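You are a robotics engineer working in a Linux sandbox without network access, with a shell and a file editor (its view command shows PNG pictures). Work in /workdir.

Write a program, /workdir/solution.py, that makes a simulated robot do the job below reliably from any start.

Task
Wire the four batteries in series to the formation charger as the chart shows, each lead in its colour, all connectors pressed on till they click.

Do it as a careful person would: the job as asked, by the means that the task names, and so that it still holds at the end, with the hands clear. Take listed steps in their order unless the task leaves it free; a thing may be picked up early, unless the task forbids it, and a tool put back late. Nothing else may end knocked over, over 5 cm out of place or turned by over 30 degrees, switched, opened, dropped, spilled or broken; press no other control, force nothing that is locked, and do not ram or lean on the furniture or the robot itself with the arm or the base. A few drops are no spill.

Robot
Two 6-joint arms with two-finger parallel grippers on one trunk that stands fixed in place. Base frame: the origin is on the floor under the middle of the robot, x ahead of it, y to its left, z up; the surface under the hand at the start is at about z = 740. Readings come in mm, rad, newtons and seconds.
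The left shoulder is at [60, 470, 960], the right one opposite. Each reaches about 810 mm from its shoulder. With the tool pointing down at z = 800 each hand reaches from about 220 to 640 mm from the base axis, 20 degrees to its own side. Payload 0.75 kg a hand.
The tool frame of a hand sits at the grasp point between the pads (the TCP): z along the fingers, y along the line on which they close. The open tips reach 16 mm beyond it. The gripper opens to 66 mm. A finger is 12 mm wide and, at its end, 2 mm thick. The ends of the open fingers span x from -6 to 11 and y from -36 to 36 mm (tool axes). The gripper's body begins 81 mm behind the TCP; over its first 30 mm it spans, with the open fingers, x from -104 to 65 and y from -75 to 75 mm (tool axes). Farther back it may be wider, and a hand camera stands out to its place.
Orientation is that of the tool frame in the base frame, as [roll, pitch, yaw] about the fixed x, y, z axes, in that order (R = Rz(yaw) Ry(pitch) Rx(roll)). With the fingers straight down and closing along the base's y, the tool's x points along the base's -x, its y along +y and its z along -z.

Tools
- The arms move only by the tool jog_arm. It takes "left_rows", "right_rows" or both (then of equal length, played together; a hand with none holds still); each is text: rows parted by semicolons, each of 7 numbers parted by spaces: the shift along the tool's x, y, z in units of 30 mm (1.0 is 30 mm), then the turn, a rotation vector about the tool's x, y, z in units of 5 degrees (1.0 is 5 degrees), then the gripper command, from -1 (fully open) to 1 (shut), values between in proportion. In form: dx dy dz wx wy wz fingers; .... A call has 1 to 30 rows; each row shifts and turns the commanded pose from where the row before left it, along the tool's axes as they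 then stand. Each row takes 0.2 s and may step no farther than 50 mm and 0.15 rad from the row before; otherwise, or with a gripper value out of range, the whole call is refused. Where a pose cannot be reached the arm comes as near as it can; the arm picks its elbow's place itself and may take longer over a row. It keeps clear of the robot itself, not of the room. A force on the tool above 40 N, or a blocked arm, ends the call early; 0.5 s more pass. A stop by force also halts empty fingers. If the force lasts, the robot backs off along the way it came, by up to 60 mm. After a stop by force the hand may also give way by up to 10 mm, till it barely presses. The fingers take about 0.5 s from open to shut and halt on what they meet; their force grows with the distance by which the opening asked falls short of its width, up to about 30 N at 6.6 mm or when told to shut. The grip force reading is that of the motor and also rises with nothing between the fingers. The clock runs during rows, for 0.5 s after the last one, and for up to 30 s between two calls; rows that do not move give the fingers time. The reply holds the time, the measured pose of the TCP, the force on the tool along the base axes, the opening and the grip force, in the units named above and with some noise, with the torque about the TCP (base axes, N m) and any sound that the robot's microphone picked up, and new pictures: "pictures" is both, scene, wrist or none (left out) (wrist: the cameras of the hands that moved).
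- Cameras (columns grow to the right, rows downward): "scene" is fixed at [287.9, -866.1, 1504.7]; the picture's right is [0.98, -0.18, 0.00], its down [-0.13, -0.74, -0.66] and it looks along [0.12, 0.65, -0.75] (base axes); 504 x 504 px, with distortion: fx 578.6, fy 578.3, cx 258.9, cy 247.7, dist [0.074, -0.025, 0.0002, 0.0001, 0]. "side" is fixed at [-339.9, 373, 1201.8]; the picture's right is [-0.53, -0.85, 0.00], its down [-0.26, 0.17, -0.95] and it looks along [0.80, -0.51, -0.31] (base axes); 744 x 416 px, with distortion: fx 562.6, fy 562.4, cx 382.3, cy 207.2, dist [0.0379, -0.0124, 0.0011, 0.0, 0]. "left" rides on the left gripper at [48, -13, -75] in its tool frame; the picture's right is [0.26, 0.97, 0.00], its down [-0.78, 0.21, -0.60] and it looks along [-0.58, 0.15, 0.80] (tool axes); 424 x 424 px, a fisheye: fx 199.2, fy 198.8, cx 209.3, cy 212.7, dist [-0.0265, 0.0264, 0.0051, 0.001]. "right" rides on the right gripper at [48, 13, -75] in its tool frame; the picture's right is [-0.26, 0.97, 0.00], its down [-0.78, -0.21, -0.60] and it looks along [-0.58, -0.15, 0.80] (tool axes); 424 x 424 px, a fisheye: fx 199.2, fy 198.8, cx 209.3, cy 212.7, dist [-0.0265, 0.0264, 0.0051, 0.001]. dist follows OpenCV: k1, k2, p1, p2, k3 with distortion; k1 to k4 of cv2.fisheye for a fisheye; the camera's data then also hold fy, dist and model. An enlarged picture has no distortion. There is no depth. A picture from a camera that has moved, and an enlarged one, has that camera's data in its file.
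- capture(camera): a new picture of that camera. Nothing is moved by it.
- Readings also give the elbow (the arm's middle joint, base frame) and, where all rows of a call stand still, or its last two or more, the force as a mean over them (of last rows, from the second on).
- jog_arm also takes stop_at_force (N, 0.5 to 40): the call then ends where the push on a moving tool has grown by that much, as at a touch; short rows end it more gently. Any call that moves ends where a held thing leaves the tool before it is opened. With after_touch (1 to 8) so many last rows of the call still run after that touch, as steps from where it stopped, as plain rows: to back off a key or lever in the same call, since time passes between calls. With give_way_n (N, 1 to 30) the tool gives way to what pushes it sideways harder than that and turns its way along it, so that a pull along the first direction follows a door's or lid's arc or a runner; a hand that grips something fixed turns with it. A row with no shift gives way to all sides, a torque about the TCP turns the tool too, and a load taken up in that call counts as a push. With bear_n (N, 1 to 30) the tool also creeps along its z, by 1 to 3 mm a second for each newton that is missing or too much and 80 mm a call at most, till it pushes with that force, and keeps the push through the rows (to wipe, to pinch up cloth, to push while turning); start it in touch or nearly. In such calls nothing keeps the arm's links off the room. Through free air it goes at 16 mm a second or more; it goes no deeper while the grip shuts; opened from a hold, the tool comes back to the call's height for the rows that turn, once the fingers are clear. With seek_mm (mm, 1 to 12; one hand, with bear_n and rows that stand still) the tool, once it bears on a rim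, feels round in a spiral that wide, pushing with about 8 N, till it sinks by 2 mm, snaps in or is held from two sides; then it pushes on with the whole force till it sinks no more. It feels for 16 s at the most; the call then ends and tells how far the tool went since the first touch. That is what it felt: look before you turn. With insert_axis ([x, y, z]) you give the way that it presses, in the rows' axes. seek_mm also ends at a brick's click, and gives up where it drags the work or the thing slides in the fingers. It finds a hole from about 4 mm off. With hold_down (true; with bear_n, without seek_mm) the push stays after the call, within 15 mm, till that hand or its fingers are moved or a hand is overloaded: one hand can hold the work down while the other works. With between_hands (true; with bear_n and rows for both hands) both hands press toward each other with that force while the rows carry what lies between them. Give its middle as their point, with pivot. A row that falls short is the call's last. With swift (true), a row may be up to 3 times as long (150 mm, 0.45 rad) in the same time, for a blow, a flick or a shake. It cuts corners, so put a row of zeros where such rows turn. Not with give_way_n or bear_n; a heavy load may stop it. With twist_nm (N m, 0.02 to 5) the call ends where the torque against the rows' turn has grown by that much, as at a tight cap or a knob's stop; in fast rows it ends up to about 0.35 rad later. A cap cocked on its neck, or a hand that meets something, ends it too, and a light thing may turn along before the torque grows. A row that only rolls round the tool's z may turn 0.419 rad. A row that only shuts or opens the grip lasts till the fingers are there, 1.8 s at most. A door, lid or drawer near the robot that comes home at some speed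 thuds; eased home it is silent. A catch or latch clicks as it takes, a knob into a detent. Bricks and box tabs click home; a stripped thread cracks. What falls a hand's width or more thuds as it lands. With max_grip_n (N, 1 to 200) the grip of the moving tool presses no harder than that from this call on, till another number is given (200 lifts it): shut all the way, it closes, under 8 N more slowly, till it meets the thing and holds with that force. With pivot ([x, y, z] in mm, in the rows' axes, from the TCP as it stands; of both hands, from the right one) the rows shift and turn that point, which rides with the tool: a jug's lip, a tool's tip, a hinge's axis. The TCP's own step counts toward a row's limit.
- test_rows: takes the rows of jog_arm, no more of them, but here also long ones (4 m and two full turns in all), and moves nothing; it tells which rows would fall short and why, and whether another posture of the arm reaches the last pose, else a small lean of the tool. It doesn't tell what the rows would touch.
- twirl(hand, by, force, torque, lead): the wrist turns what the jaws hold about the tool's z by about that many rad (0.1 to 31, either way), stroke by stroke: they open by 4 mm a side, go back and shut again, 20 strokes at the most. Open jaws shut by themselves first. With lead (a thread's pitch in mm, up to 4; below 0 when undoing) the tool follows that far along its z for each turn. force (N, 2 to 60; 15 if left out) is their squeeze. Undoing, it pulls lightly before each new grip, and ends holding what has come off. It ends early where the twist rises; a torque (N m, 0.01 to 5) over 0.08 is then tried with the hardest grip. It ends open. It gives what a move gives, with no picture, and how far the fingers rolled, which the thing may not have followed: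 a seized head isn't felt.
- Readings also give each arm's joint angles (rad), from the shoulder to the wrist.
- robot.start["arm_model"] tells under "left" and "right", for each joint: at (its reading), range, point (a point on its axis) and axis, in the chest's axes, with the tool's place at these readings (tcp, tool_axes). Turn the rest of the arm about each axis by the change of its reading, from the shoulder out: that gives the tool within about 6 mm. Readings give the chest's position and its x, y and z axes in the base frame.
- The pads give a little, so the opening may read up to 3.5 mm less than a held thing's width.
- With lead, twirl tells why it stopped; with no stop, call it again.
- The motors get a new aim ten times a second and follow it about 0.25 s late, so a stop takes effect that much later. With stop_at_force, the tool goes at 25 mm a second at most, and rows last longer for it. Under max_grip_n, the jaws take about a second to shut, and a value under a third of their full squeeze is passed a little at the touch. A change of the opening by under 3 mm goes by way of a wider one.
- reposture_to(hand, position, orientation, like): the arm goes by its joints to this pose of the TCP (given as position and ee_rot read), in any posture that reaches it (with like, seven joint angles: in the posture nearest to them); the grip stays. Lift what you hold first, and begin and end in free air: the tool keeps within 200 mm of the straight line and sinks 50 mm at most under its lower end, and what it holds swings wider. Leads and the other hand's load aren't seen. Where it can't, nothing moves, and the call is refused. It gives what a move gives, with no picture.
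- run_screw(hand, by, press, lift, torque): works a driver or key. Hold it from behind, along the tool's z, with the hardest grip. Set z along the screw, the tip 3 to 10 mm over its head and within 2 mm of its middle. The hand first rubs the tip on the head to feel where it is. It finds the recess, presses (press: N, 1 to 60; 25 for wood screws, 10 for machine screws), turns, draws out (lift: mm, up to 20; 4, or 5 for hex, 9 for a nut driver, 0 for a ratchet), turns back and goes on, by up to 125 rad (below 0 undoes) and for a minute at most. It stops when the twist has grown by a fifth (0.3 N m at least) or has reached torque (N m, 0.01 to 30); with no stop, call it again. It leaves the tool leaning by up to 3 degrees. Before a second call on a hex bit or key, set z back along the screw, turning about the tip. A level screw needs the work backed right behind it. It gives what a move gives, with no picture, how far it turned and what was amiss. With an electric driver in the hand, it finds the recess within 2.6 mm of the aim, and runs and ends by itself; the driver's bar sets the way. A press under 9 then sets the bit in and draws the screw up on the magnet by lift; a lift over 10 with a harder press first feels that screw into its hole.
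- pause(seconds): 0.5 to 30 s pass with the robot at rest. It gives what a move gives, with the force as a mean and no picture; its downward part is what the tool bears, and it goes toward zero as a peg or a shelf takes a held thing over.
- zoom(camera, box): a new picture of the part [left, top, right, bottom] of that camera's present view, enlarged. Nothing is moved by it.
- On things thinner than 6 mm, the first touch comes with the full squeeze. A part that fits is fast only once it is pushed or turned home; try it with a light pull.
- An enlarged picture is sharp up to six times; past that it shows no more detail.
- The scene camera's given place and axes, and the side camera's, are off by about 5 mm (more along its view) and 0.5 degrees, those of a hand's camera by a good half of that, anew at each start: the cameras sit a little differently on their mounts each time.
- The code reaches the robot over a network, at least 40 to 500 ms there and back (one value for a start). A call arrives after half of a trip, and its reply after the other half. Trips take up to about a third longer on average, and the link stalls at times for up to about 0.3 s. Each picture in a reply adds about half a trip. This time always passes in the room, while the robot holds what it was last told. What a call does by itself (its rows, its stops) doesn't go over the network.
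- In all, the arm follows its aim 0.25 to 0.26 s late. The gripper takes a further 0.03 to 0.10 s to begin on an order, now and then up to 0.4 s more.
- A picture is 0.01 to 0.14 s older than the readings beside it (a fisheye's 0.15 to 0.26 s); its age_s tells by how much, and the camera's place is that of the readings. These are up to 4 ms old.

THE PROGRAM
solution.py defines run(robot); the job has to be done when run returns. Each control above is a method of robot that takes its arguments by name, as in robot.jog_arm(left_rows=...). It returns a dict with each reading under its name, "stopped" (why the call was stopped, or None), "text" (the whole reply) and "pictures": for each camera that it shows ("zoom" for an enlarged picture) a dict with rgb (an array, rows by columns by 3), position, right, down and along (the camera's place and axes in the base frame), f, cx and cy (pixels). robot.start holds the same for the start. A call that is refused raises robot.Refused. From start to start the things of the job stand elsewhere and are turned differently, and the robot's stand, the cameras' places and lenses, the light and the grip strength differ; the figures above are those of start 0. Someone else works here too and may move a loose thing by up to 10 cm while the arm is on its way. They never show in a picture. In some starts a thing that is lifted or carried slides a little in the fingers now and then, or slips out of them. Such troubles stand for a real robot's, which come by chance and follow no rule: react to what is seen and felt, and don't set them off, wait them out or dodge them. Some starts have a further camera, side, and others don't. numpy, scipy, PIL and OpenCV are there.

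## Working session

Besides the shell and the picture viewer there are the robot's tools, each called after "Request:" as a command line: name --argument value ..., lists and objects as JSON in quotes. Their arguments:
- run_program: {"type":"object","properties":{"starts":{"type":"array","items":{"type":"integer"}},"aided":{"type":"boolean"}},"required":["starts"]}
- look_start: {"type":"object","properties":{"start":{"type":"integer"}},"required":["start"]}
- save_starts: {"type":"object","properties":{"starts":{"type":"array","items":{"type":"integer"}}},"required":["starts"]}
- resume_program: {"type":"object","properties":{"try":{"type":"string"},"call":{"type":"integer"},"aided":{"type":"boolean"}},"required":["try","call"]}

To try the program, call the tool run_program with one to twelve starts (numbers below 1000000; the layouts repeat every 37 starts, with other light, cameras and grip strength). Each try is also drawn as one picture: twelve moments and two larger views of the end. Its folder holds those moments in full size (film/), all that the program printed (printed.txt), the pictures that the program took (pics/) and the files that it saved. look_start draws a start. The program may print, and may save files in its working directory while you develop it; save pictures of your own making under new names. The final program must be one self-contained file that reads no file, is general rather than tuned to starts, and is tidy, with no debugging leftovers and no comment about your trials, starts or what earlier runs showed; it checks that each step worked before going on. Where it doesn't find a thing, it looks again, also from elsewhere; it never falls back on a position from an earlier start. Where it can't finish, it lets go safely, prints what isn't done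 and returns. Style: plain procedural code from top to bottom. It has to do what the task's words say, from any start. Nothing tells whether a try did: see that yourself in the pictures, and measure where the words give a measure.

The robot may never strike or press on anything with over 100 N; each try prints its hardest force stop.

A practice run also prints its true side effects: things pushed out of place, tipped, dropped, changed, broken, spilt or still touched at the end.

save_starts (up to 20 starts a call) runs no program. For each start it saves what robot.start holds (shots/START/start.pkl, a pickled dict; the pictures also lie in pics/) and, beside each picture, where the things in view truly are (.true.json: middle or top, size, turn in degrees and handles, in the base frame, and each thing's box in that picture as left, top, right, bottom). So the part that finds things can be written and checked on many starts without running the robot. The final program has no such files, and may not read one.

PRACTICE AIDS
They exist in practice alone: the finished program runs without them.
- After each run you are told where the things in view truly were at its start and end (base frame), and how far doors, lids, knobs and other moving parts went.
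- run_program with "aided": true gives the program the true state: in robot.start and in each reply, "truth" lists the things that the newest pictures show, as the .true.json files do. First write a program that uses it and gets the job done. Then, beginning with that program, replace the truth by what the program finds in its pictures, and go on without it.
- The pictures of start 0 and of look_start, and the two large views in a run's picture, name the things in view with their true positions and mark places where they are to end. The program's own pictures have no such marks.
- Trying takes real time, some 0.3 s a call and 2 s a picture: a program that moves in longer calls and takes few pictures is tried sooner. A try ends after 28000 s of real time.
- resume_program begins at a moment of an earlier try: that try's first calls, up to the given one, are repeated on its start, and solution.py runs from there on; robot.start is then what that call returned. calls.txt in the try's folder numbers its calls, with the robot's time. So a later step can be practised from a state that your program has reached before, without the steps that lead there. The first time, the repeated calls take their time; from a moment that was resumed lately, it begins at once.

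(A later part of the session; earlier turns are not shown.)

```bash
cd /workdir && cat src/c_see.py
```

```text
# ---------------------------------------------------------------- seeing

def ramp(value, low, high):
    return np.clip((value - low) / (high - low), 0, 1)


def hand_mask(view):
    """The pixels that show the hand itself, or lie outside the fisheye's circle."""
    hand = np.zeros(view.rgb.shape[:2], np.uint8)
    local = place(inverse(view.pose) @ view.tool, finger_points(view.width, 0.8)).reshape(2, len(FINGER_DEPTHS), 6, 3)
    for finger in local:
        for part in zip(finger, finger[1:]):
            if np.vstack(part)[:, 2].min() > 1:
                cv2.fillConvexPoly(hand, cv2.convexHull(np.clip(pixels(view, np.vstack(part)), -9000, 9000).round().astype(np.int32)), 255)
    if view.fisheye is not None:
        v, u = np.indices(hand.shape)
        hand[(np.hypot(u - view.middle[0], v - view.middle[1]) > 1.02 * view.focal[0]) | (v > view.middle[1] + 0.7 * view.focal[1])] = 255
    return hand


def classify(view):
    """Adds maps to a picture: of the hand, of what lies behind each pixel, and from 0 to 255 of the colours."""
    origin, uv = view.pose[:3, 3], np.indices(view.rgb.shape[:2])[::-1].transpose(1, 2, 0)
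    view.hand = hand_mask(view)
    view.reach = np.minimum(fixture_range(origin, rays(view, uv)), 5000).astype(np.float32)
    ground = place(inverse(world.fixture), on_level(view, uv, TABLE))[..., :2]
    bare = (view.reach == 5000) & np.all((ground > BENCH[0]) & (ground < BENCH[1]), -1)
    view.bare = 255 * cv2.erode(bare.astype(np.uint8), np.ones((3, 3)))
    rgb = view.rgb.astype(np.float32)
    smooth = cv2.GaussianBlur(rgb, (0, 0), 1.2)
    table = smooth[bare & (view.hand == 0) & (ground[..., 0] < 220)]
    if len(table) > 3000:
        view.arm.table_colour = np.median(table[table[:, 1] >= np.percentile(table[:, 1], 55)], axis=0)
    r, g, b = np.moveaxis((rgb if view.fisheye is not None else smooth) / view.arm.table_colour, 2, 0)
    tint = np.moveaxis(smooth / view.arm.table_colour, 2, 0)
    greenness = tint[1] - (tint[0] + tint[2]) / 2
    glare = ramp(greenness / (tint[1] + 0.02), -0.06, -0.11) * ramp(tint[1], 0.85, 0.72) * (abs(tint[0] - tint[2]) < 0.15 * tint[1])
    maps = {'red': ramp((r - g) / (r + g + 0.1), 0.14, 0.36), 'blue': ramp((b - r) / (b + r + 0.1), 0.08, 0.26),
            'black': np.maximum(glare, ramp(np.maximum(g + 2.5 * np.clip(greenness, -0.06, 0.03), np.maximum(r, b) - 0.15), 0.72, 0.42)),
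            'table': (abs(tint[0] - tint[1]) < 0.08 * tint[1]) & (abs(tint[2] - tint[1]) < 0.08 * tint[1]) & (g > 0.6),
            'chart': (greenness < -0.08 * tint[1]) & (g > 0.7) & (abs(r - b) < 0.25)}
    view.maps = {name: (255.0 * value).astype(np.uint8) for name, value in maps.items()}
    return view


def sample(image, uv, outside=0):
    """The image's values at these pixels."""
    flat = np.clip(uv, -99, 9999).reshape(-1, 2).astype(np.float32)
    parts = [cv2.remap(image, flat[None, k:k + 30000], None, cv2.INTER_LINEAR, borderValue=outside)[0] for k in range(0, len(flat), 30000)]
    return np.concatenate(parts).reshape(uv.shape[:-1] + image.shape[2:])


def fixture_range(origin, directions):
    """How far rays run before they meet the tray, the batteries or the charger."""
    start, way = place(inverse(world.fixture), origin), directions @ world.fixture[:3, :3] + 1e-9
    reach = np.full(way.shape[:-1], np.inf)
    for low, high in BLOCKS:
        a, b = (low - start) / way, (high - start) / way
        enter, leave = np.minimum(a, b).max(-1), np.maximum(a, b).min(-1)
        reach = np.where((enter < leave) & (enter > 0), np.minimum(reach, enter), reach)
    return reach


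def sightings(view, points):
    """For each point its pixel and distance, whether nothing hides it, and whether bare table lies behind it."""
    local = (points - view.pose[:3, 3]) @ view.pose[:3, :3]
    uv, distance = pixels(view, local), norm(local)
    visible = (sample(view.hand, uv, 255) < 20) & (sample(view.reach, uv) > distance) & (local[..., 2] > 0.3 * distance)
    return uv, distance, visible, sample(view.bare, uv) > 200


def spot_connectors(views, colour, points):
    """The points round which every view shows a lump of this colour as thick as a connector."""
    pro, contra, clear, total = np.zeros((4, len(points)))
    for view in views:
        uv, distance, visible, bare = sightings(view, points)
        mask = ((view.maps[colour] > 110) | (view.hand > 0)).astype(np.uint8)
        size = (sample(cv2.distanceTransform(mask, cv2.DIST_L2, 5), uv) + 0.3) * distance / view.focal[0]
        visible &= distance < 2.3 * view.focal[0]
        pro += visible & (size >= 6.5)
        contra += visible & (size < 4.5)
        clear += visible & bare & (size >= 6.5) & (size < 17)
        total += visible * np.minimum(size, 11)
    score = np.where((pro >= 2) & (clear >= 1) & (contra <= 0.2 * pro), total / np.maximum(pro + contra, 1) + 0.2 * np.minimum(clear, 5), 0)
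    found = []
    while score.max(initial=0) > 0:
        near = norm(points - points[score.argmax()])
        found.append(points[(near < 8) & (score > score.max() - 1)].mean(0))
        score[near < 19] = 0
    return found


def evidence(views, colour, middle, radius, step):
    """Rays round `middle`, how much of the colour each shows, and how much that counts."""
    a, b = combinations(*[np.arange(-radius, radius + 0.1, step)] * 2)
    disc = np.column_stack([a, b])[np.hypot(a, b) <= radius]
    parts = []
    for view in views:
        origin = view.pose[:3, 3]
        across = unit(np.cross(middle - origin, view.pose[:3, 1]))
        points = middle + disc @ np.array([across, unit(np.cross(across, middle - origin))])
        uv, distance, visible, bare = sightings(view, points + 8 * unit(origin - points))
        shown = sample(view.maps[colour], uv) / 255
        weight = np.where(bare | (colour == 'red'), 1 - 0.35 * shown, 1 - shown) * min(1, 1.2 * view.focal[0] / distance.mean())
        parts.append(np.column_stack([np.broadcast_to(origin, points.shape), unit(points - origin), shown, weight])[visible & (weight > 0.05)])
    parts = np.vstack(parts + [np.zeros((0, 8))])
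    for other in world.loose:
        if 17 < norm(other.middle - middle) < 110:
            parts = parts[cylinder_outline(Record(origin=parts[:, :3], way=parts[:, 3:6]), other.middle, other.pose[:3, 2], RADIUS, HEIGHT) > 1.5]
    return Record(origin=parts[:, :3], way=parts[:, 3:6], shown=parts[:, 6], weight=parts[:, 7], step=step)


def cylinder_outline(seen, middle, axis, radius, length):
    """How far each ray passes outside a cylinder's outline."""
    offset = seen.origin - middle
    offset = offset - seen.way * np.einsum('ij,ij->i', offset, seen.way)[:, None]
    cosine = abs(seen.way @ axis)[:, None]
    sine = np.sqrt(np.maximum(1 - cosine ** 2, 1e-8))
    along = abs(offset @ axis)[:, None] / sine
    across = np.sqrt(np.maximum(np.einsum('ij,ij->i', offset, offset)[:, None] - along ** 2, 0))
    angle = np.linspace(0, np.pi / 2, 7)
    support = length / 2 * sine * np.sin(angle) + radius * np.sqrt(np.cos(angle) ** 2 + (cosine * np.sin(angle)) ** 2)
    return (across * np.cos(angle) + along * np.sin(angle) - support).max(1)


def misfit(seen, T, softness, boot=True):
    """The weighted differences between a connector at the pose T and what the rays show."""
    outside = cylinder_outline(seen, place(T, (0, 0, HEIGHT / 2)), T[:3, 2], RADIUS - 0.2, HEIGHT - 0.2)
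    if boot:
        outside = np.minimum(outside, cylinder_outline(seen, place(T, (BOOT_END - 5, 0, BOOT_LEVEL)), T[:3, 0], BOOT_RADIUS, 10))
    return (0.5 - 0.5 * np.tanh(outside / softness) - seen.shown) * seen.weight * seen.step


def refine(seen, T, softness, boot, prior):
    """The pose near T that fits best, and its cost; `prior` gives further residuals for a pose."""
    centre = pose((0, 0, HEIGHT / 2))

    def moved(x):
        return T @ centre @ nudge(x * (1, 1, 1, 0.07, 0.07, 0.07)) @ inverse(centre)

    fit = least_squares(lambda x: np.concatenate([misfit(seen, moved(x), softness, boot), prior(moved(x)), 0.03 * x]),
                        np.zeros(6), max_nfev=14, ftol=1e-4, xtol=1e-3)
    return moved(fit.x), 2 * fit.cost


def on_table(T):
    """A residual that draws a connector's lowest point to the table, as long as it is near."""
    lowest = place(T, (0, 0, HEIGHT / 2))[2] - HEIGHT / 2 * abs(T[2, 2]) - RADIUS * np.sqrt(max(1 - T[2, 2] ** 2, 0) + 1e-4)
    return [3 * np.arctan((lowest - TABLE) / 2)]


def fit_connector(views, colour, middle):
    """The pose of the connector near `middle`, whether it stands, lies or leans."""
    seen = evidence(views, colour, middle, 28, 2.0)
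    if len(seen.shown) < 300:
        return None
    lying = [pose((*middle[:2], max(TABLE + RADIUS, middle[2] - 3)), turn(2, heading) @ turn(1, np.pi / 2)) for heading in np.radians([0, 45, 90, 135])]
    starts = [T @ pose((0, 0, -HEIGHT / 2)) for T in lying + [pose((*middle[:2], max(TABLE + HEIGHT / 2, middle[2])))]]
    T = min((refine(seen, T, 1.8, False, on_table) for T in starts), key=lambda fit: fit[1])[0]
    seen = evidence(views, colour, place(T, (0, 0, HEIGHT / 2)), 26, 1.0)
    T = refine(seen, T, 0.8, False, on_table)[0]
    fits = []
    for end in (T, T @ pose((0, 0, HEIGHT), turn(0, np.pi))):
        rolled = [end @ pose(R=turn(2, angle)) for angle in np.radians(np.arange(0, 360, 12))]
        fits.append(refine(seen, min(rolled, key=lambda T: np.sum(misfit(seen, T, 0.8) ** 2)), 0.6, True, on_table))
    (T, cost), (other, other_cost) = sorted(fits, key=lambda fit: fit[1] + 60 * (fit[0][2, 2] < -0.7))
    return Record(colour=colour, pose=T, middle=place(T, (0, 0, HEIGHT / 2)), margin=abs(other_cost - cost), flaw=flaw(seen, T),
                  partner=None, cable=None)


def flaw(seen, T):
    """The share of a connector's inside that isn't its colour, plus that of a band round it that is."""
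    outside = cylinder_outline(seen, place(T, (0, 0, HEIGHT / 2)), T[:3, 2], RADIUS, HEIGHT)
    inner, band = outside < -1.2, (outside > 1.2) & (outside < 5)
    if inner.sum() * seen.step ** 2 < 150 or band.sum() * seen.step ** 2 < 80:
        return 9.0
    return 4 * np.average(1 - seen.shown[inner], weights=seen.weight[inner]) + np.average(seen.shown[band], weights=seen.weight[band])


def cable_doubt(views, colour, points):
    """From 0 to 1, how much the pictures speak against a cable at each of these points."""
    against, count = 0.1, 0.4
    for view in views:
        uv, distance, visible, bare = sightings(view, points)
        doubt = ramp(sample(view.gaps, uv) * distance / view.focal[0], 0.3, 3.5)
        weight = visible * np.minimum(1, (1.3 * view.focal[0] / distance) ** 2) * np.where(bare | (colour == 'red'), 1, doubt)
        against, count = against + weight * doubt, count + weight
    return np.where(np.minimum(points[:, 2] - TABLE, fixture_distance(points)) < 0.5, 3.0, against / count)


def trace_cables(views, colour, ends):
    """The cable that fits the pictures best between any two of these connectors: its cost and its course, by pair."""
    for view in views:
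        view.gaps = cv2.distanceTransform((view.maps[colour] < 70).astype(np.uint8), cv2.DIST_L2, 5)
    angle = np.radians(np.arange(0, 360, 15))
    rings = [place(end.pose, turn(2, angle) @ (CABLE_ROOT, 0, BOOT_LEVEL)) for end in ends]
    ring_costs = [4 * cable_doubt(views, colour, ring) + 0.6 * (1 - np.cos(angle)) for ring in rings]
    bend, around = (np.append(v, 0) for v in combinations([0.13, 0.3, 0.6], np.radians(np.arange(0, 360, 60))))
    steps, cables = 27, {}
    for first, ring in enumerate(rings):
        root, heading, rise = combinations(np.argsort(ring_costs[first])[:8], np.radians(np.arange(0, 360, 20)), np.radians(np.arange(-60, 90, 20)))
        course, way, cost = ring[root, None], (turn(2, heading) @ turn(1, -rise))[:, :, 0], ring_costs[first][root]
        for count in range(1, steps + 2):
            across, spin = unit(np.cross(way, UP) + 1e-6), (around + count)[:, None, None]
            ways = (np.cos(bend)[:, None, None] * way
                    + np.sin(bend)[:, None, None] * (np.cos(spin) * across + np.sin(spin) * np.cross(across, way))).reshape(-1, 3)
            parents = np.tile(np.arange(len(way)), len(bend))
            points = course[parents, -1] + CABLE_LENGTH / steps * ways
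            inside = np.min([norm(points - end.middle) for end in ends], axis=0) < 13
            costs = cost[parents] + np.repeat(1.6 * bend ** 2, len(way)) + cable_doubt(views, colour, points) + 0.2 * inside
            order = np.argsort(costs)[:5000]
            keep = order[np.sort(np.unique(np.round(np.hstack([points / 4, ways * 1.6])[order]), axis=0, return_index=True)[1])[:600]]
            course, way, cost = np.concatenate([course[parents[keep]], points[keep, None]], 1), ways[keep], costs[keep]
            for second in range(len(ends)) if count >= steps - 1 else ():
                total = cost + (0.25 * np.maximum(norm(course[:, -1, None] - rings[second]) - 4, 0) + ring_costs[second]).min(1)
                pair = min(first, second), max(first, second)
                if second != first and total.min() < cables.get(pair, (np.inf,))[0]:
                    cables[pair] = total.min(), course[total.argmin()]
    return cables


def pairings(members, singles):
    """All ways to split these into pairs, with up to so many left single."""
    if not members:
        return [[]]
    ways = pairings(members[1:], singles - 1) if singles else []
    return ways + [[(members[0], other)] + rest for other in members[1:] for rest in pairings([m for m in members[1:] if m != other], singles)]


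def find_chart(views):
    """Finds the chart's foot: a straight border with table before it and white board behind it."""
    x, y = np.arange(100, 420, 4.0), np.arange(-400, 500, 4.0)
    ground = place(world.fixture, np.column_stack(combinations(x, y, [TABLE])))
    board, table, count = np.zeros((3, len(ground)))
    for view in views:
        uv, _, visible, _ = sightings(view, ground)
        board += visible * sample(view.maps['chart'], uv) / 255
        table += visible * sample(view.maps['table'], uv) / 255
        count += visible
    board, table = ((v / np.maximum(count, 1)).reshape(len(x), len(y)).astype(np.float32) for v in (board, table))
    cx, cy, angle = combinations(np.arange(120, 330, 4.0), np.arange(-150, 250, 10.0), np.radians(np.arange(-30, 31, 2)))
    feet = pose(np.column_stack([cx, cy, 0 * cx]), turn(2, angle))
    score = 0
    for image, depth in ((board, 7), (table, -7)):
        points = place(feet, [(depth, along, 0) for along in range(-200, 201, 20)])
        score = score + sample(image, (points[..., 1::-1] - (y[0], x[0])) / 4).mean(1)
    if score.max() > 1.1:
        world.chart, world.chart_width = world.fixture @ feet[score.argmax()], 235.0


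def best_vantage(arm, target, distances, cost):
    q, sight = vantage_points(arm, target, distances)
    if not len(q):
        return None, np.inf
    costs = cost(sight) + 0.06 * abs(q[:, 3]) + 0.05 * abs(q - joints(arm)).max(1)
    return q[costs.argmin()], costs.min()


def survey(lookouts):
    """Pictures from above of these places of the table, each by the arm that is better placed."""
    views, targets = [], [place(world.fixture, (x, y, TABLE)) for x, y in lookouts]
    plans = []
    for target in targets:
        options = [(arm, *best_vantage(arm, target, [240, 290], lambda sight: sight[:, 2])) for arm in world.arms]
        plans.append(min(options, key=lambda option: option[2] + 0.0003 * norm(target - option[0].shoulder)))
    for arm, q, _ in sorted(plans, key=lambda plan: (plan[0].parked, plan[0].name)):
        make_way(arm)
        arm.opening = FULL_OPENING
        if q is not None and travel(arm, q):
            views.append(classify(capture(arm)))
    return views


def find_connectors(views, colour, count, heights):
    """Adds up to so many connectors of a colour, with their middles at about these heights, to the loose ones."""
    points = np.vstack([shifted_to(bench_spots(3, 6), height) for height in heights])
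    gaps = fixture_distance(points + 3 * UP)
    points = points[(room_distance(points + 3 * UP, posts=False) > 8) & ((points[:, 2] < TABLE + HEIGHT / 2) | (gaps < 50))]
    others = [other for other in world.loose if other.colour != colour]
    found = [Record(pose=pose(spot - HEIGHT / 2 * UP), middle=spot, flaw=9.0) for spot in spot_connectors(views, colour, points)[:count + 4]]
    for second_round in (False, True):
        for k, rough in enumerate(found):
            world.loose = others + found
            if not second_round or sum(norm(other.middle - rough.middle) < 55 for other in found) > 1:
                found[k] = fit_connector(views, colour, rough.middle) or rough
        fits, found = sorted(found, key=lambda fit: fit.flaw), []
        for fit in fits:
            if fit.flaw < (1.6 if second_round else 3.0) and all(norm(fit.middle - other.middle) > 18 for other in found):
                found.append(fit)
    world.loose = others + found[:count]
    return found[:count]


def inspect(arm, target, count=3):
    """Enlarged pictures of `target` from directions that differ, if possible with bare table behind it."""
    q, sight = vantage_points(arm, target, [150, 190], room=22)
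    cameras = place(forward(arm, q), arm.mount[:3, 3])
    hidden = np.zeros(len(q))
    for offset in ((18, 0, 0), (-18, 0, 0), (0, 18, 0), (0, -18, 0), (0, 0, 18)):
        blocked = fixture_range(cameras, unit(target + offset - cameras))
        hidden += np.where(blocked < norm(target - cameras), 1.0, 0.25 * np.isfinite(blocked))
    views, used = [], []
    while len(used) < count and len(q):
        apart = np.min([norm(sight - other) for other in used], axis=0) if used else -sight[:, 2]
        k = np.argmin(0.4 * hidden - np.minimum(apart, 0.85 if used else 1) + 0.1 * abs(q[:, 3]) + 0.08 * abs(q - joints(arm)).max(1))
        used.append(sight[k])
        if travel(arm, q[k], 30):
            views.append(close_up(arm, target, 48))
    return views


def examine(arm, connector):
    """Improves a connector's pose from close by; tells whether it is still there."""
    make_way(arm)
    arm.opening = FULL_OPENING
    fit = fit_connector(inspect(arm, connector.middle), connector.colour, connector.middle)
    if fit is None or fit.flaw > 1.3 or norm(fit.middle - connector.middle) > 14:
        return False
    connector.pose, connector.middle, connector.flaw, connector.margin = fit.pose, fit.middle, fit.flaw, fit.margin
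    return True


def last_look(arm, connector):
    """The pose of the connector before the fingers, or None if it is gone."""
    seen = evidence([close_up(arm, connector.middle, 34)], connector.colour, connector.middle, 26, 0.8)
    if len(seen.shown) < 300:
        return connector.pose
    start = inverse(connector.pose)

    def prior(T):
        return np.append(1.5 * (place(T, (0, 0, HEIGHT / 2)) - connector.middle), 60 * Rotation.from_matrix((start @ T)[:3, :3]).as_rotvec())

    T = refine(seen, connector.pose, 0.6, True, prior)[0]
    moved = norm(place(T, (0, 0, HEIGHT / 2)) - connector.middle) > 4
    return None if moved or max(1.8, connector.flaw + 1) < flaw(seen, T) < 9 else T


def look_in_hand(arm, colour, held):
    """The held connector's pose in the tool's frame."""
    now = tool(arm)
    middle = place(now @ held, (0, 0, HEIGHT / 2))
    seen = evidence([close_up(arm, middle, 32)], colour, middle, 28, 0.7)
    pinch = (0, 0, (PINCH - held[:3, 3]) @ held[:3, 2])

    def prior(T):
        local = inverse(now) @ T
        slid = place(local, pinch) - place(held, pinch)
        spin = Rotation.from_matrix(held[:3, :3].T @ local[:3, :3]).as_rotvec()
        return np.concatenate([[3 * slid[1], 150 * local[1, 2]], 2 * np.arctan(slid[::2] / 2), np.arctan(spin / 0.15)])

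    fits = []
    for slide, pivot in ((0, 0), (0, 0.4), (0, -0.4), (5, 0), (-5, 0)):
        start = now @ pose(PINCH, turn(1, pivot)) @ pose(-PINCH) @ held @ pose((0, 0, slide))
        fits.append(refine(seen, refine(seen, start, 1.2, True, prior)[0], 0.4, True, prior))
    T = min(fits, key=lambda fit: fit[1])[0]
    return centred(inverse(now) @ T) if flaw(seen, T) < 1.5 else held
```

```bash
cd /workdir && cat src/d_plan.py src/e_act.py
```

```text
# ---------------------------------------------------------------- planning

def sweep_distance(points):
    """How far points, given in the tool's frame, are from the room that the fingers sweep as they shut on a connector."""
    depth, x, y = 16 - points[..., 2], points[..., 0], abs(points[..., 1])
    out = np.stack([-depth, 0.95 * np.maximum(-2.2 - 0.32 * depth - x, x - 8 - 0.18 * depth),
                    np.maximum(RADIUS + 0.08 * depth - y, 0.93 * (y - PICK_OPENING / 2 - 2.3 - 0.38 * depth))], -1)
    return norm(np.maximum(out, 0)) + np.minimum(out.max(-1), 0)


def boot_gap(G):
    """The gap between the fingers and the boot, for tool poses in a connector's frame."""
    return sweep_distance(place(inverse(G), [(x, 0, BOOT_LEVEL) for x in (12, 16, 20)])).min(-1) - BOOT_RADIUS


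def grasp_pose(around, lean, level):
    """The tool's pose in a connector's frame: the fingers close across it at this level, and lean from its axis."""
    R = turn(2, around) @ turn(1, lean) @ DOWN
    return pose(np.asarray(level)[..., None] * UP - R @ PINCH, R)


def grasps():
    """All grasps, by their turn about the connector and by their kind, and what each costs by itself."""
    leans = np.radians([12, 24, 35, 44, 51, 57, 63, 70, 80, 90, 100, 112, 125, 140, 160])
    lean, level = combinations(np.concatenate([[0], leans, -leans, [np.pi]]), [5.5, 8, 11, 14, TOP_PINCH])
    G = grasp_pose(HEADINGS[:, None], lean, level)
    cost = shortfall(boot_gap(G), 4.0, 0.3) * np.where(level == TOP_PINCH, 0.3, 1) + 0.2 * np.minimum((level - 11) / 5, 1.8) ** 2
    return Record(poses=G, lean=lean, level=level, cost=cost, direct=abs(lean) < 1.6)


def shortfall(gap, ample, least):
    """No cost for an ample gap, a cost of 1 for the least one, and no way with less."""
    return np.where(gap >= least, ramp(gap, ample, least) ** 2, np.inf)


def posture_cost(arm, T, way_off, post=None, spare=None):
    """What it costs to hold the tool at these poses and to leave them along these shifts."""
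    shape, T, way_off = T.shape[:-2], T.reshape(-1, 4, 4), np.broadcast_to(way_off, T.shape[:-2] + (3,)).reshape(-1, 3)
    q, off = solve(arm, T), solve(arm, shifted(T, way_off))
    cost = 0.6 * shortfall(np.minimum(slack(arm, q), slack(arm, off) + 0.04), 0.25, 0.03) + 0.1 * q[:, 3] ** 2
    cost[~(abs(q - off).max(1) < 0.9)] = np.inf
    for test in (lambda good: shortfall(body_clearance(arm, q[good], post, spare), 16, 4),
                 lambda good: shortfall(finger_clearance(T[good], PICK_OPENING, post, spare), 4.5, 0.6),
                 lambda good: shortfall(body_clearance(arm, off[good], post, spare), 12, 4)):
        good = np.isfinite(cost)
        if good.any():
            cost[good] += test(good)
    return cost.reshape(shape), q.reshape(shape + (6,))


def pick_costs(arm, connector, kinds):
    """What each grasp costs on a connector where it is, and the joint angles for it."""
    T = connector.pose @ kinds.poses
    cost, q = np.where(T[..., 2, 2] < -0.45, kinds.cost, np.inf), np.zeros(T.shape[:2] + (6,))
    cost[place(T, finger_points(PICK_OPENING)[[1, 5, 61, 65]])[..., 2].min(-1) < TABLE + 0.6] = np.inf
    good = np.isfinite(cost)
    more, q[good] = posture_cost(arm, T[good], -50 * T[good][:, :3, 2], spare=connector)
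    cost[good] += more
    good = np.isfinite(cost)
    cables = np.vstack([np.zeros((1, 3))] + [other.cable for other in world.loose if other.cable is not None])
    cables = cables[(norm(cables - connector.middle) < 70) & (norm(cables - connector.middle) > 13)]
    gap = sweep_distance(place(inverse(T[good]), cables)).min(-1, initial=99) - CABLE_RADIUS
    cost[good] += 1.3 * ramp(gap, 4, -2) ** 2
    for failed in world.failed_grasps:
        cost[good] += 0.8 * np.exp(-(norm(T[good][:, :3, 3] - failed[:3, 3]) / 15) ** 2 - (norm(T[good][:, :3, :3] - failed[:3, :3]).max(-1) / 0.4) ** 2)
    return cost, q


def seat_pose(post, heading, level=SEAT):
    """The pose of a connector on a post, or above it."""
    return world.fixture @ pose((*POSTS[post], level), turn(2, heading))


def seat_costs(arm, post, G):
    """What it costs to plug with these grasps, by grasp and by the boot's heading, and the joint angles for it."""
    cost, q = posture_cost(arm, seat_pose(post, HEADINGS) @ G[:, None], 30 * UP, post)
    return cost + 0.3 * (np.arccos(np.clip(-G[:, 2, 2, None], -1, 1)) / 0.8) ** 2, q


def boot_costs(link, post, toward):
    """Prefers a boot that points off the batteries, and to the lead's other end while that lies on the table."""
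    cost = 0.12 * (1 - np.cos(HEADINGS - link.outward))
    if toward is not None:
        way = place(inverse(world.fixture), toward)[:2] - POSTS[post]
        cost = cost + 0.25 * (1 - np.cos(HEADINGS - np.arctan2(way[1], way[0])))
    return cost


def best_grasp(kinds, picks, seats, boots, moving):
    """The least cost of picking a connector and then plugging it or else moving it, the grasp for that, and whether it is plugged."""
    (pick, pick_q), (seat, seat_q), count = picks, seats, len(HEADINGS)
    boot = boots[(np.arange(count) - np.arange(count)[:, None]) % count]
    roll = np.nan_to_num(abs(pick_q[..., 5][:, kinds.direct, None] - seat_q[..., 5]))
    direct = np.full(pick.shape, np.inf)
    direct[:, kinds.direct] = (seat + boot[:, None] + 0.05 * roll).min(2)
    total = pick + np.minimum(direct, moving + 3 * np.isinf(seat.min()) + 0.4 * (abs(kinds.lean) - 1.3) ** 2)
    index = np.unravel_index(total.argmin(), pick.shape)
    return total[index], kinds.poses[index], pick[index] + direct[index] <= total[index]


def cable_needed(anchor, points):
    """The length of the shortest line from `anchor` to each point that passes over the batteries and the charger."""
    line = anchor + np.linspace(0, 1, 30)[:, None] * (points[:, None] - anchor)
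    local, ground = place(inverse(world.fixture), line), np.zeros(line.shape[:2])
    for low, high in BLOCKS:
        ground = np.maximum(ground, np.all((local[..., :2] > low[:2]) & (local[..., :2] < high[:2]), -1) * (high[2] + 4.0))
    line[..., 2] = np.maximum(line[..., 2], ground)
    return (norm(line - anchor) + norm(line - points[:, None])).max(1)


def bench_spots(step, margin):
    """A grid of points at the height of a lying connector's middle."""
    x, y = (np.arange(low + margin, high - margin, step) for low, high in zip(*BENCH))
    return place(world.fixture, np.column_stack(combinations(x, y, [TABLE + RADIUS])))


def spot_costs(spots):
    """What speaks against a connector lying at these spots: walls, other connectors and the table's edges near by."""
    local = place(inverse(world.fixture), spots)[..., :2]
    edge = np.minimum(local - BENCH[0], BENCH[1] - local).min(-1)
    walls = np.minimum(fixture_distance(spots), room_distance(shifted_to(spots, 800), posts=False) * 1.5)
    return 2.5 * ramp(walls, 70, 0) ** 2 + 1.5 * ramp(edge, 65, 15) ** 2


def landing(partner, post):
    """Where a lead's other end comes to lie when this one is carried to `post`."""
    top = place(seat_pose(post, 0), (0, 0, 45))
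    way = partner + np.linspace(0, 1, 60)[:, None] * (shifted_to(top, partner[2]) - partner)
    return way[np.argmax(np.append(cable_needed(top, way)[:-1] < CABLE_LENGTH + 5, True))]


def open_spots(here, anchor, count):
    """Spots on the table with room round them, near `here` and within the cable's length of `anchor`, and what each costs."""
    spots = bench_spots(10, 25)
    spots = spots[(norm(spots - anchor) < CABLE_LENGTH + 100) & (room_distance(spots + 20 * UP) > 25)]
    stretch = np.maximum(cable_needed(anchor, spots) - CABLE_LENGTH - 5, 0)
    cost = spot_costs(spots) + 2 * ramp(loose_distance(spots), 55, 10) ** 2 + 0.001 * norm(spots - here) + 0.06 * stretch
    for earlier in world.set_down:
        cost = cost + 0.5 * ramp(norm(spots - earlier), 50, 20)
    chosen = []
    for _ in range(count):
        chosen.append(np.argmin(cost + 100 * (norm(spots[:, None] - spots[chosen]) < 32).any(1)))
    return spots[chosen], cost[chosen]


def prospects(arm, spots, post):
    """By spot and by the heading of its top, about what it would cost to plug a connector that lies there."""
    lean = np.radians([35, 44, 51, 57, 63, 70, 80, -35, -44, -51, -57, -63, -70, -80])
    G = grasp_pose(np.pi * (lean > 0), lean, TOP_PINCH + 0 * lean)
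    T = (pose(spots[:, None], turn(2, HEADINGS[::2]) @ turn(1, np.pi / 2)) @ pose((0, 0, -HEIGHT / 2)))[:, :, None] @ G
    cost = np.minimum((posture_cost(arm, T, -50 * T[..., :3, 2])[0] + seat_costs(arm, post, G)[0].min(1)).min(-1), 5)
    return sum(share * np.roll(cost, shift, 1) for shift, share in zip(range(-2, 3), (0.1, 0.25, 0.3, 0.25, 0.1)))


def resting_poses(arm, held, anchor, post):
    """Tool poses at which the held connector is just over the table and would lie well for plugging it on `post`; the best first."""
    spots, costs = open_spots(place(tool(arm) @ held, (0, 0, HEIGHT / 2)), anchor, 12)
    heading, tilt = combinations(HEADINGS[::2], np.radians(np.arange(-50, 51, 10)))
    R = turn(2, heading) @ turn(1, tilt) @ DOWN
    axis, boot = R @ held[:3, 2], R @ held[:3, 0]
    rise, facing = axis[:, 2], np.round(np.arctan2(axis[:, 1], axis[:, 0]) / HEADINGS[2]).astype(int)
    height = np.maximum(HEIGHT / 2 * abs(rise) + RADIUS * np.sqrt(1 - np.minimum(rise ** 2, 1)), BOOT_RADIUS - BOOT_END * boot[:, 2]) + 2
    own = np.interp(rise, [-1, -0.75, -0.1, 0.1, 0.9, 0.99], [4, 1.5, 0, 0, 1, 0]) + 0.3 * tilt ** 2
    poses = []
    for spot, cost, prospect in zip(spots, costs, prospects(arm, spots, post)):
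        T = pose(shifted_to(spot, TABLE) + height[:, None] * UP - R @ place(held, (0, 0, HEIGHT / 2)), R)
        total, q = posture_cost(arm, T, -50 * R[:, :, 2])
        total = (0.5 * total + cost + own + np.where(rise > 0.95, 0.6 * prospect.mean(), prospect[facing])
                 + 0.3 * (1 - boot @ unit(anchor - spot)) + 0.1 * np.nan_to_num(abs(q[:, 5] - joints(arm)[5])))
        poses += [(total[k], T[k]) for k in np.argsort(total)[:2] if np.isfinite(total[k])]
    return [T for _, T in sorted(poses, key=lambda item: item[0])]


# ---------------------------------------------------------------- handling

def holds(arm):
    return abs(world.reply[arm.name + '_width'] - 2 * RADIUS + 1) < 2.2


def centred(held):
    """A connector's pose in the tool's frame, as the shut fingers leave it."""
    axis = held[:3, 2]
    R = Rotation.from_rotvec(np.cross(axis, unit(axis * (1, 0, 1)))).as_matrix() @ held[:3, :3]
    pinched = place(held, (0, 0, (PINCH - held[:3, 3]) @ axis))
    return pose(pinched * (1, 0, 1) - R[:, 2] * ((PINCH - held[:3, 3]) @ axis), R)


def pick(arm, connector, grasp):
    """Takes a connector and lifts it; gives its pose in the tool's frame, or None."""
    goal = connector.pose @ grasp
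    stand_off = next((T for T in (shifted(goal @ pose((0, 0, -50)), rise * UP) for rise in (30, 15)) if slack(arm, solve(arm, T)) > 0), goal @ pose((0, 0, -50)))
    world.failed_grasps.append(goal)
    arm.opening = PICK_OPENING
    if not (travel(arm, solve(arm, stand_off), 25) and glide(arm, goal @ pose((0, 0, -50))) and glide(arm, goal @ pose((0, 0, -27)), rest=2)):
        return None
    seen = last_look(arm, connector)
    if seen is not None:
        goal = seen @ grasp
        settle(arm, goal @ pose((0, 0, -22)), PINCH, 1.0)
        glide(arm, goal @ pose((0, 0, -3)), 6)
        if norm(tool(arm)[:3, 3] - goal[:3, 3]) < 8 and settle(arm, goal, PINCH, 0.6) < 2:
            grip(arm, 0, 5)
            held = centred(inverse(tool(arm)) @ seen)
            if holds(arm) and glide(arm, shifted(tool(arm), 30 * UP), 8) and holds(arm):
                world.failed_grasps.pop()
                return held
    let_go(arm)
    return None


def let_go(arm):
    """Opens the fingers and draws the hand back."""
    grip(arm, PICK_OPENING, 4)
    start = tool(arm)
    for back, rise in ((50, 0), (35, 10), (20, 25), (0, 40)):
        if glide(arm, shifted(start @ pose((0, 0, -back)), rise * UP), 10):
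            break
    glide(arm, shifted(tool(arm), 30 * UP), 20)


def reach_with(arm, q, point, target):
    """Sets the first three of these joint angles so that a point of the tool comes to `target`."""
    q = q.copy()
    for _ in range(8):
        at = place(forward(arm, q), point)
        J = (place(forward(arm, q[:, None] + 1e-4 * np.eye(6)[:3]), point) - at[:, None]) / 1e-4
        step = np.linalg.solve(J @ np.swapaxes(J, 1, 2) + 50 * np.eye(3), J @ (target - at)[..., None])[..., 0]
        q[:, :3] = np.clip(q[:, :3] + np.clip(step, -0.3, 0.3), (JOINT_LOW + arm.offset)[:3], (JOINT_HIGH + arm.offset)[:3])
    return q


def load_clearance(arm, q, held, post=None):
    """The least gap between the room and the arm with the connector that it holds."""
    T = forward(arm, q)
    points = place(T @ held, [(0, 0, 6), (0, 0, 27)])
    load = np.minimum(room_distance(points, post), loose_distance(points)).min(-1) - 12
    return np.minimum(np.minimum(body_clearance(arm, q, post) - 4, finger_clearance(T, 2 * RADIUS, post)), load)


def carry(arm, held, goal, anchor, post=None, via=None):
    """Takes the held connector to the tool pose `goal`, low, clear of everything and within its cable's length of `anchor`."""
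    ends = np.array([joints(arm), solve(arm, goal)])
    point, part = place(held, (0, 0, HEIGHT / 2)), np.linspace(0, 1, 41)
    a, b = place(forward(arm, ends), point)
    paths = [(0.0, np.vstack([ends[:1], straight(arm, goal)]))] if via is None else []
    for height in (0, 800, 872, 886, 905, 930, 960):
        for penalty, detour in [(0.5, [])] if via is None else [(0.5, [via]), (3.5, [(via + b) / 2]), (6.5, [])]:
            corners = np.array([a] + [np.append(p[:2], max(height, min(a[2], b[2]), p[2] * (p is a or p is b))) for p in [a] + detour + [b]] + [b])
            marks = np.concatenate([[0], np.linspace(0.2, 0.85, len(corners) - 2), [1]])
            line = np.column_stack([np.interp(part, marks, column) for column in corners.T])
            for window in ((0.2, 0.85), (0.1, 0.5), (0.5, 0.85)):
                q = ends[0] + ramp(part, *window)[:, None] * (ends[1] - ends[0])
                q = np.vstack([reach_with(arm, q, point, line)[:-1], ends[1:]])
                paths.append((penalty + 0.03 * (line[:, 2].max() - max(a[2], b[2])), q))
    best = None
    for cost, q in paths:
        if slack(arm, q).min() > -0.08 and abs(np.diff(q, axis=0)).max() < 0.5 and (best is None or cost < best[0]):
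            gaps, line = load_clearance(arm, q, held, post), place(forward(arm, q), point)
            needed = np.minimum(12, np.minimum(gaps[0] + 0.15 * norm(line - a), gaps[-1] + 0.15 * norm(line - b)))
            stretch = cable_needed(anchor, line) if anchor is not None else np.zeros(1)
            cost += 2 * max((needed - gaps).max(), 0) + 0.5 * max(stretch.max() - max(stretch[0], stretch[-1], CABLE_LENGTH - 10), 0)
            if best is None or cost < best[0]:
                best = cost, q, gaps.min() - min(gaps[0], gaps[-1], 2)
    return best is not None and best[2] > -2 and follow(arm, best[1], 18.0, rest=2) and holds(arm)


def show_pose(arm, held, anchor, goal):
    """A tool pose, if possible on the way to `goal`, at which the hand's camera sees bare table behind the held connector."""
    now, point = tool(arm), place(held, (0, 0, HEIGHT / 2))
    here = place(now, point)
    x, y, z, pitch, roll, yaw = combinations(*[[0, -30, 30, -70, 70, -120, 120]] * 2, [790, 830, 880], [0, -0.4, 0.4], [0, -0.4, 0.4], [0, -0.7, 0.7])
    R, spots = turn(2, yaw) @ now[:3, :3] @ turn(1, pitch) @ turn(0, roll), np.column_stack([here[0] + x, here[1] + y, z])
    T = pose(spots - R @ point, R)
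    cameras, q = place(T, arm.mount[:3, 3]), solve(arm, T)
    stretch = np.maximum(cable_needed(anchor, spots) - max(CABLE_LENGTH - 15, cable_needed(anchor, here[None])[0]), 0)
    cost = 0.002 * (norm(spots - here) + norm(spots - goal)) + 0.25 * (abs(pitch) + abs(roll) + abs(yaw)) + 0.04 * stretch
    others = np.vstack([np.zeros((1, 3))] + [np.vstack([other.middle, *([] if other.cable is None else other.cable)]) for other in world.loose])
    for across in np.array([(0, 0, 0), (22, 0, 8), (-22, 0, -8), (0, 16, 0), (0, -16, 0)]):
        way = unit(place(T, point + across) - cameras)
        ground = cameras + way * ((TABLE + 5 - cameras[:, 2]) / np.minimum(way[:, 2], -1e-3))[:, None]
        local = place(inverse(world.fixture), ground)[:, :2]
        bare = np.isinf(fixture_range(cameras, way)) & np.all((local > BENCH[0]) & (local < (220, BENCH[1][1])), -1)
        cost += 0.6 * ~bare + 0.12 * (cKDTree(others).query(ground)[0] < 18)
    cost[slack(arm, q) < 0.05] = np.inf
    chosen = np.argsort(cost)[:400]
    cost = cost[chosen] + shortfall(np.nan_to_num(load_clearance(arm, q[chosen], held)), 14, 7)
    return T[chosen[cost.argmin()]] if np.isfinite(cost.min()) else now


def lower_on_post(arm, post, heading, held):
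    """Lets the held connector feel its way on to the post; gives the tool's pose on the seat, or None after lifting it off again."""
    seated, mouth, clicks = seat_pose(post, heading) @ inverse(held), held[:3, 3], world.clicks
    for height in (10, 6, 3):
        creep(arm, shifted(seated, (POST_TOP - SEAT + height) * UP), mouth)
    if settle(arm, shifted(seated, (POST_TOP - SEAT + 3) * UP), mouth, 1.6) < 4:
        lower = forward(arm, solve(arm, shifted(tool(arm), -5 * UP)) - arm.offset)
        axis = unit((inverse(forward(arm, arm.read)) @ lower)[:3, 3])
        note(world.robot.jog_arm(**{arm.name + '_rows': '0 0 0 0 0 0 1;0 0 0 0 0 0 1'}, bear_n=7, seek_mm=7, insert_axis=axis.tolist()))
        arm.aim, arm.way, arm.lead = arm.read, np.zeros(6), np.zeros(6)
        off = place(tool(arm), mouth) - place(seated, mouth)
        if world.clicks > clicks or (norm(off[:2]) < 6 and off[2] < 8):
            return shifted(seated, off * (1, 1, 0) * min(1, 2 / (norm(off[:2]) + 0.01)))
    for _ in range(6):
        if place(tool(arm), mouth)[2] < POST_TOP + 12:
            glide(arm, shifted(tool(arm), 7 * UP), 4)
    return None


def bear_down(arm, seated, forces):
    """Presses harder and harder till a click is heard or the tool sinks under its pose `seated`; tells whether it clicked."""
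    clicks = world.clicks
    for force in forces:
        depth = tool(arm)[2, 3] - seated[2, 3]
        if world.clicks > clicks or depth < -5:
            break
        if not follow(arm, [solve(arm, shifted(seated, (depth - 0.5) * UP))], rest=2, force=force):
            break
    follow(arm, [joints(arm)], force=0)
    return world.clicks > clicks


def press_top(arm, post):
    """Presses a connector that sits loose on its post home with the shut fingertips; tells whether it clicked."""
    G = grasp_pose(0, np.radians([0, 12, -12, 24, -24]), HEIGHT + 3.5)
    cost, q = seat_costs(arm, post, G)
    kind, heading = np.unravel_index((cost + 0.1 * np.nan_to_num(abs(q - joints(arm)).max(-1))).argmin(), cost.shape)
    seated, clicked = seat_pose(post, HEADINGS[heading]) @ G[kind], False
    arm.opening = 0
    if np.isfinite(cost.min()) and travel(arm, solve(arm, shifted(seated, 35 * UP)), 20):
        glide(arm, shifted(seated, 20 * UP), 8)
        settle(arm, shifted(seated, 14 * UP), PINCH, 1.0)
        glide(arm, shifted(seated, 2 * UP), 3, force=2)
        clicked = bear_down(arm, seated, (7, 12, 17, 22, 27, 31))
        glide(arm, shifted(tool(arm), 45 * UP), 12)
    return clicked


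def set_down(arm, held, anchor, post):
    """Puts the held connector on the table so that it can be plugged on `post` from there, and lets go."""
    for goal in resting_poses(arm, held, anchor, post)[:6] if holds(arm) else ():
        if carry(arm, held, shifted(goal, 18 * UP), anchor):
            glide(arm, shifted(goal, 4 * UP), 6)
            creep(arm, goal, PINCH)
            world.set_down.append(place(goal @ held, (0, 0, HEIGHT / 2)))
            break
        if not holds(arm):
            break
    let_go(arm)


def plug(arm, held, link, post, anchor):
    """Plugs the held connector on `post`; its lead's other end is at `anchor`."""
    second = any(name in world.plugged for name in link.posts)
    top = place(seat_pose(post, 0), (0, 0, 35))
    via = top + 75 * world.fixture[:3, :3] @ turn(2, link.outward)[:, 0] if second else None
    for attempt in range(4):
        if attempt:
            carry(arm, held, show_pose(arm, held, anchor, top), anchor)
            held = look_in_hand(arm, link.colour, held)
        cost, q = (value[0] for value in seat_costs(arm, post, inverse(held)[None]))
        cost = cost + boot_costs(link, post, None if second else anchor) + 0.05 * np.nan_to_num(abs(q[:, 5] - joints(arm)[5]))
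        heading, clicks = HEADINGS[cost.argmin()], world.clicks
        hover = seat_pose(post, heading, POST_TOP + 16) @ inverse(held)
        if np.isinf(cost.min()) or not carry(arm, held, hover, anchor if second else None, post, via):
            break
        seated = lower_on_post(arm, post, heading, held)
        if seated is not None:
            clicked = world.clicks > clicks or bear_down(arm, seated, (8, 12, 16, 19))
            world.plugged[post] = Record(colour=link.colour, pose=seat_pose(post, heading), middle=place(seat_pose(post, 0), (0, 0, HEIGHT / 2)))
            let_go(arm)
            if not (clicked or press_top(arm, post) or press_top(arm, post)):
                del world.plugged[post]
            return
        if not holds(arm):
            break
    set_down(arm, held, anchor, post)
```

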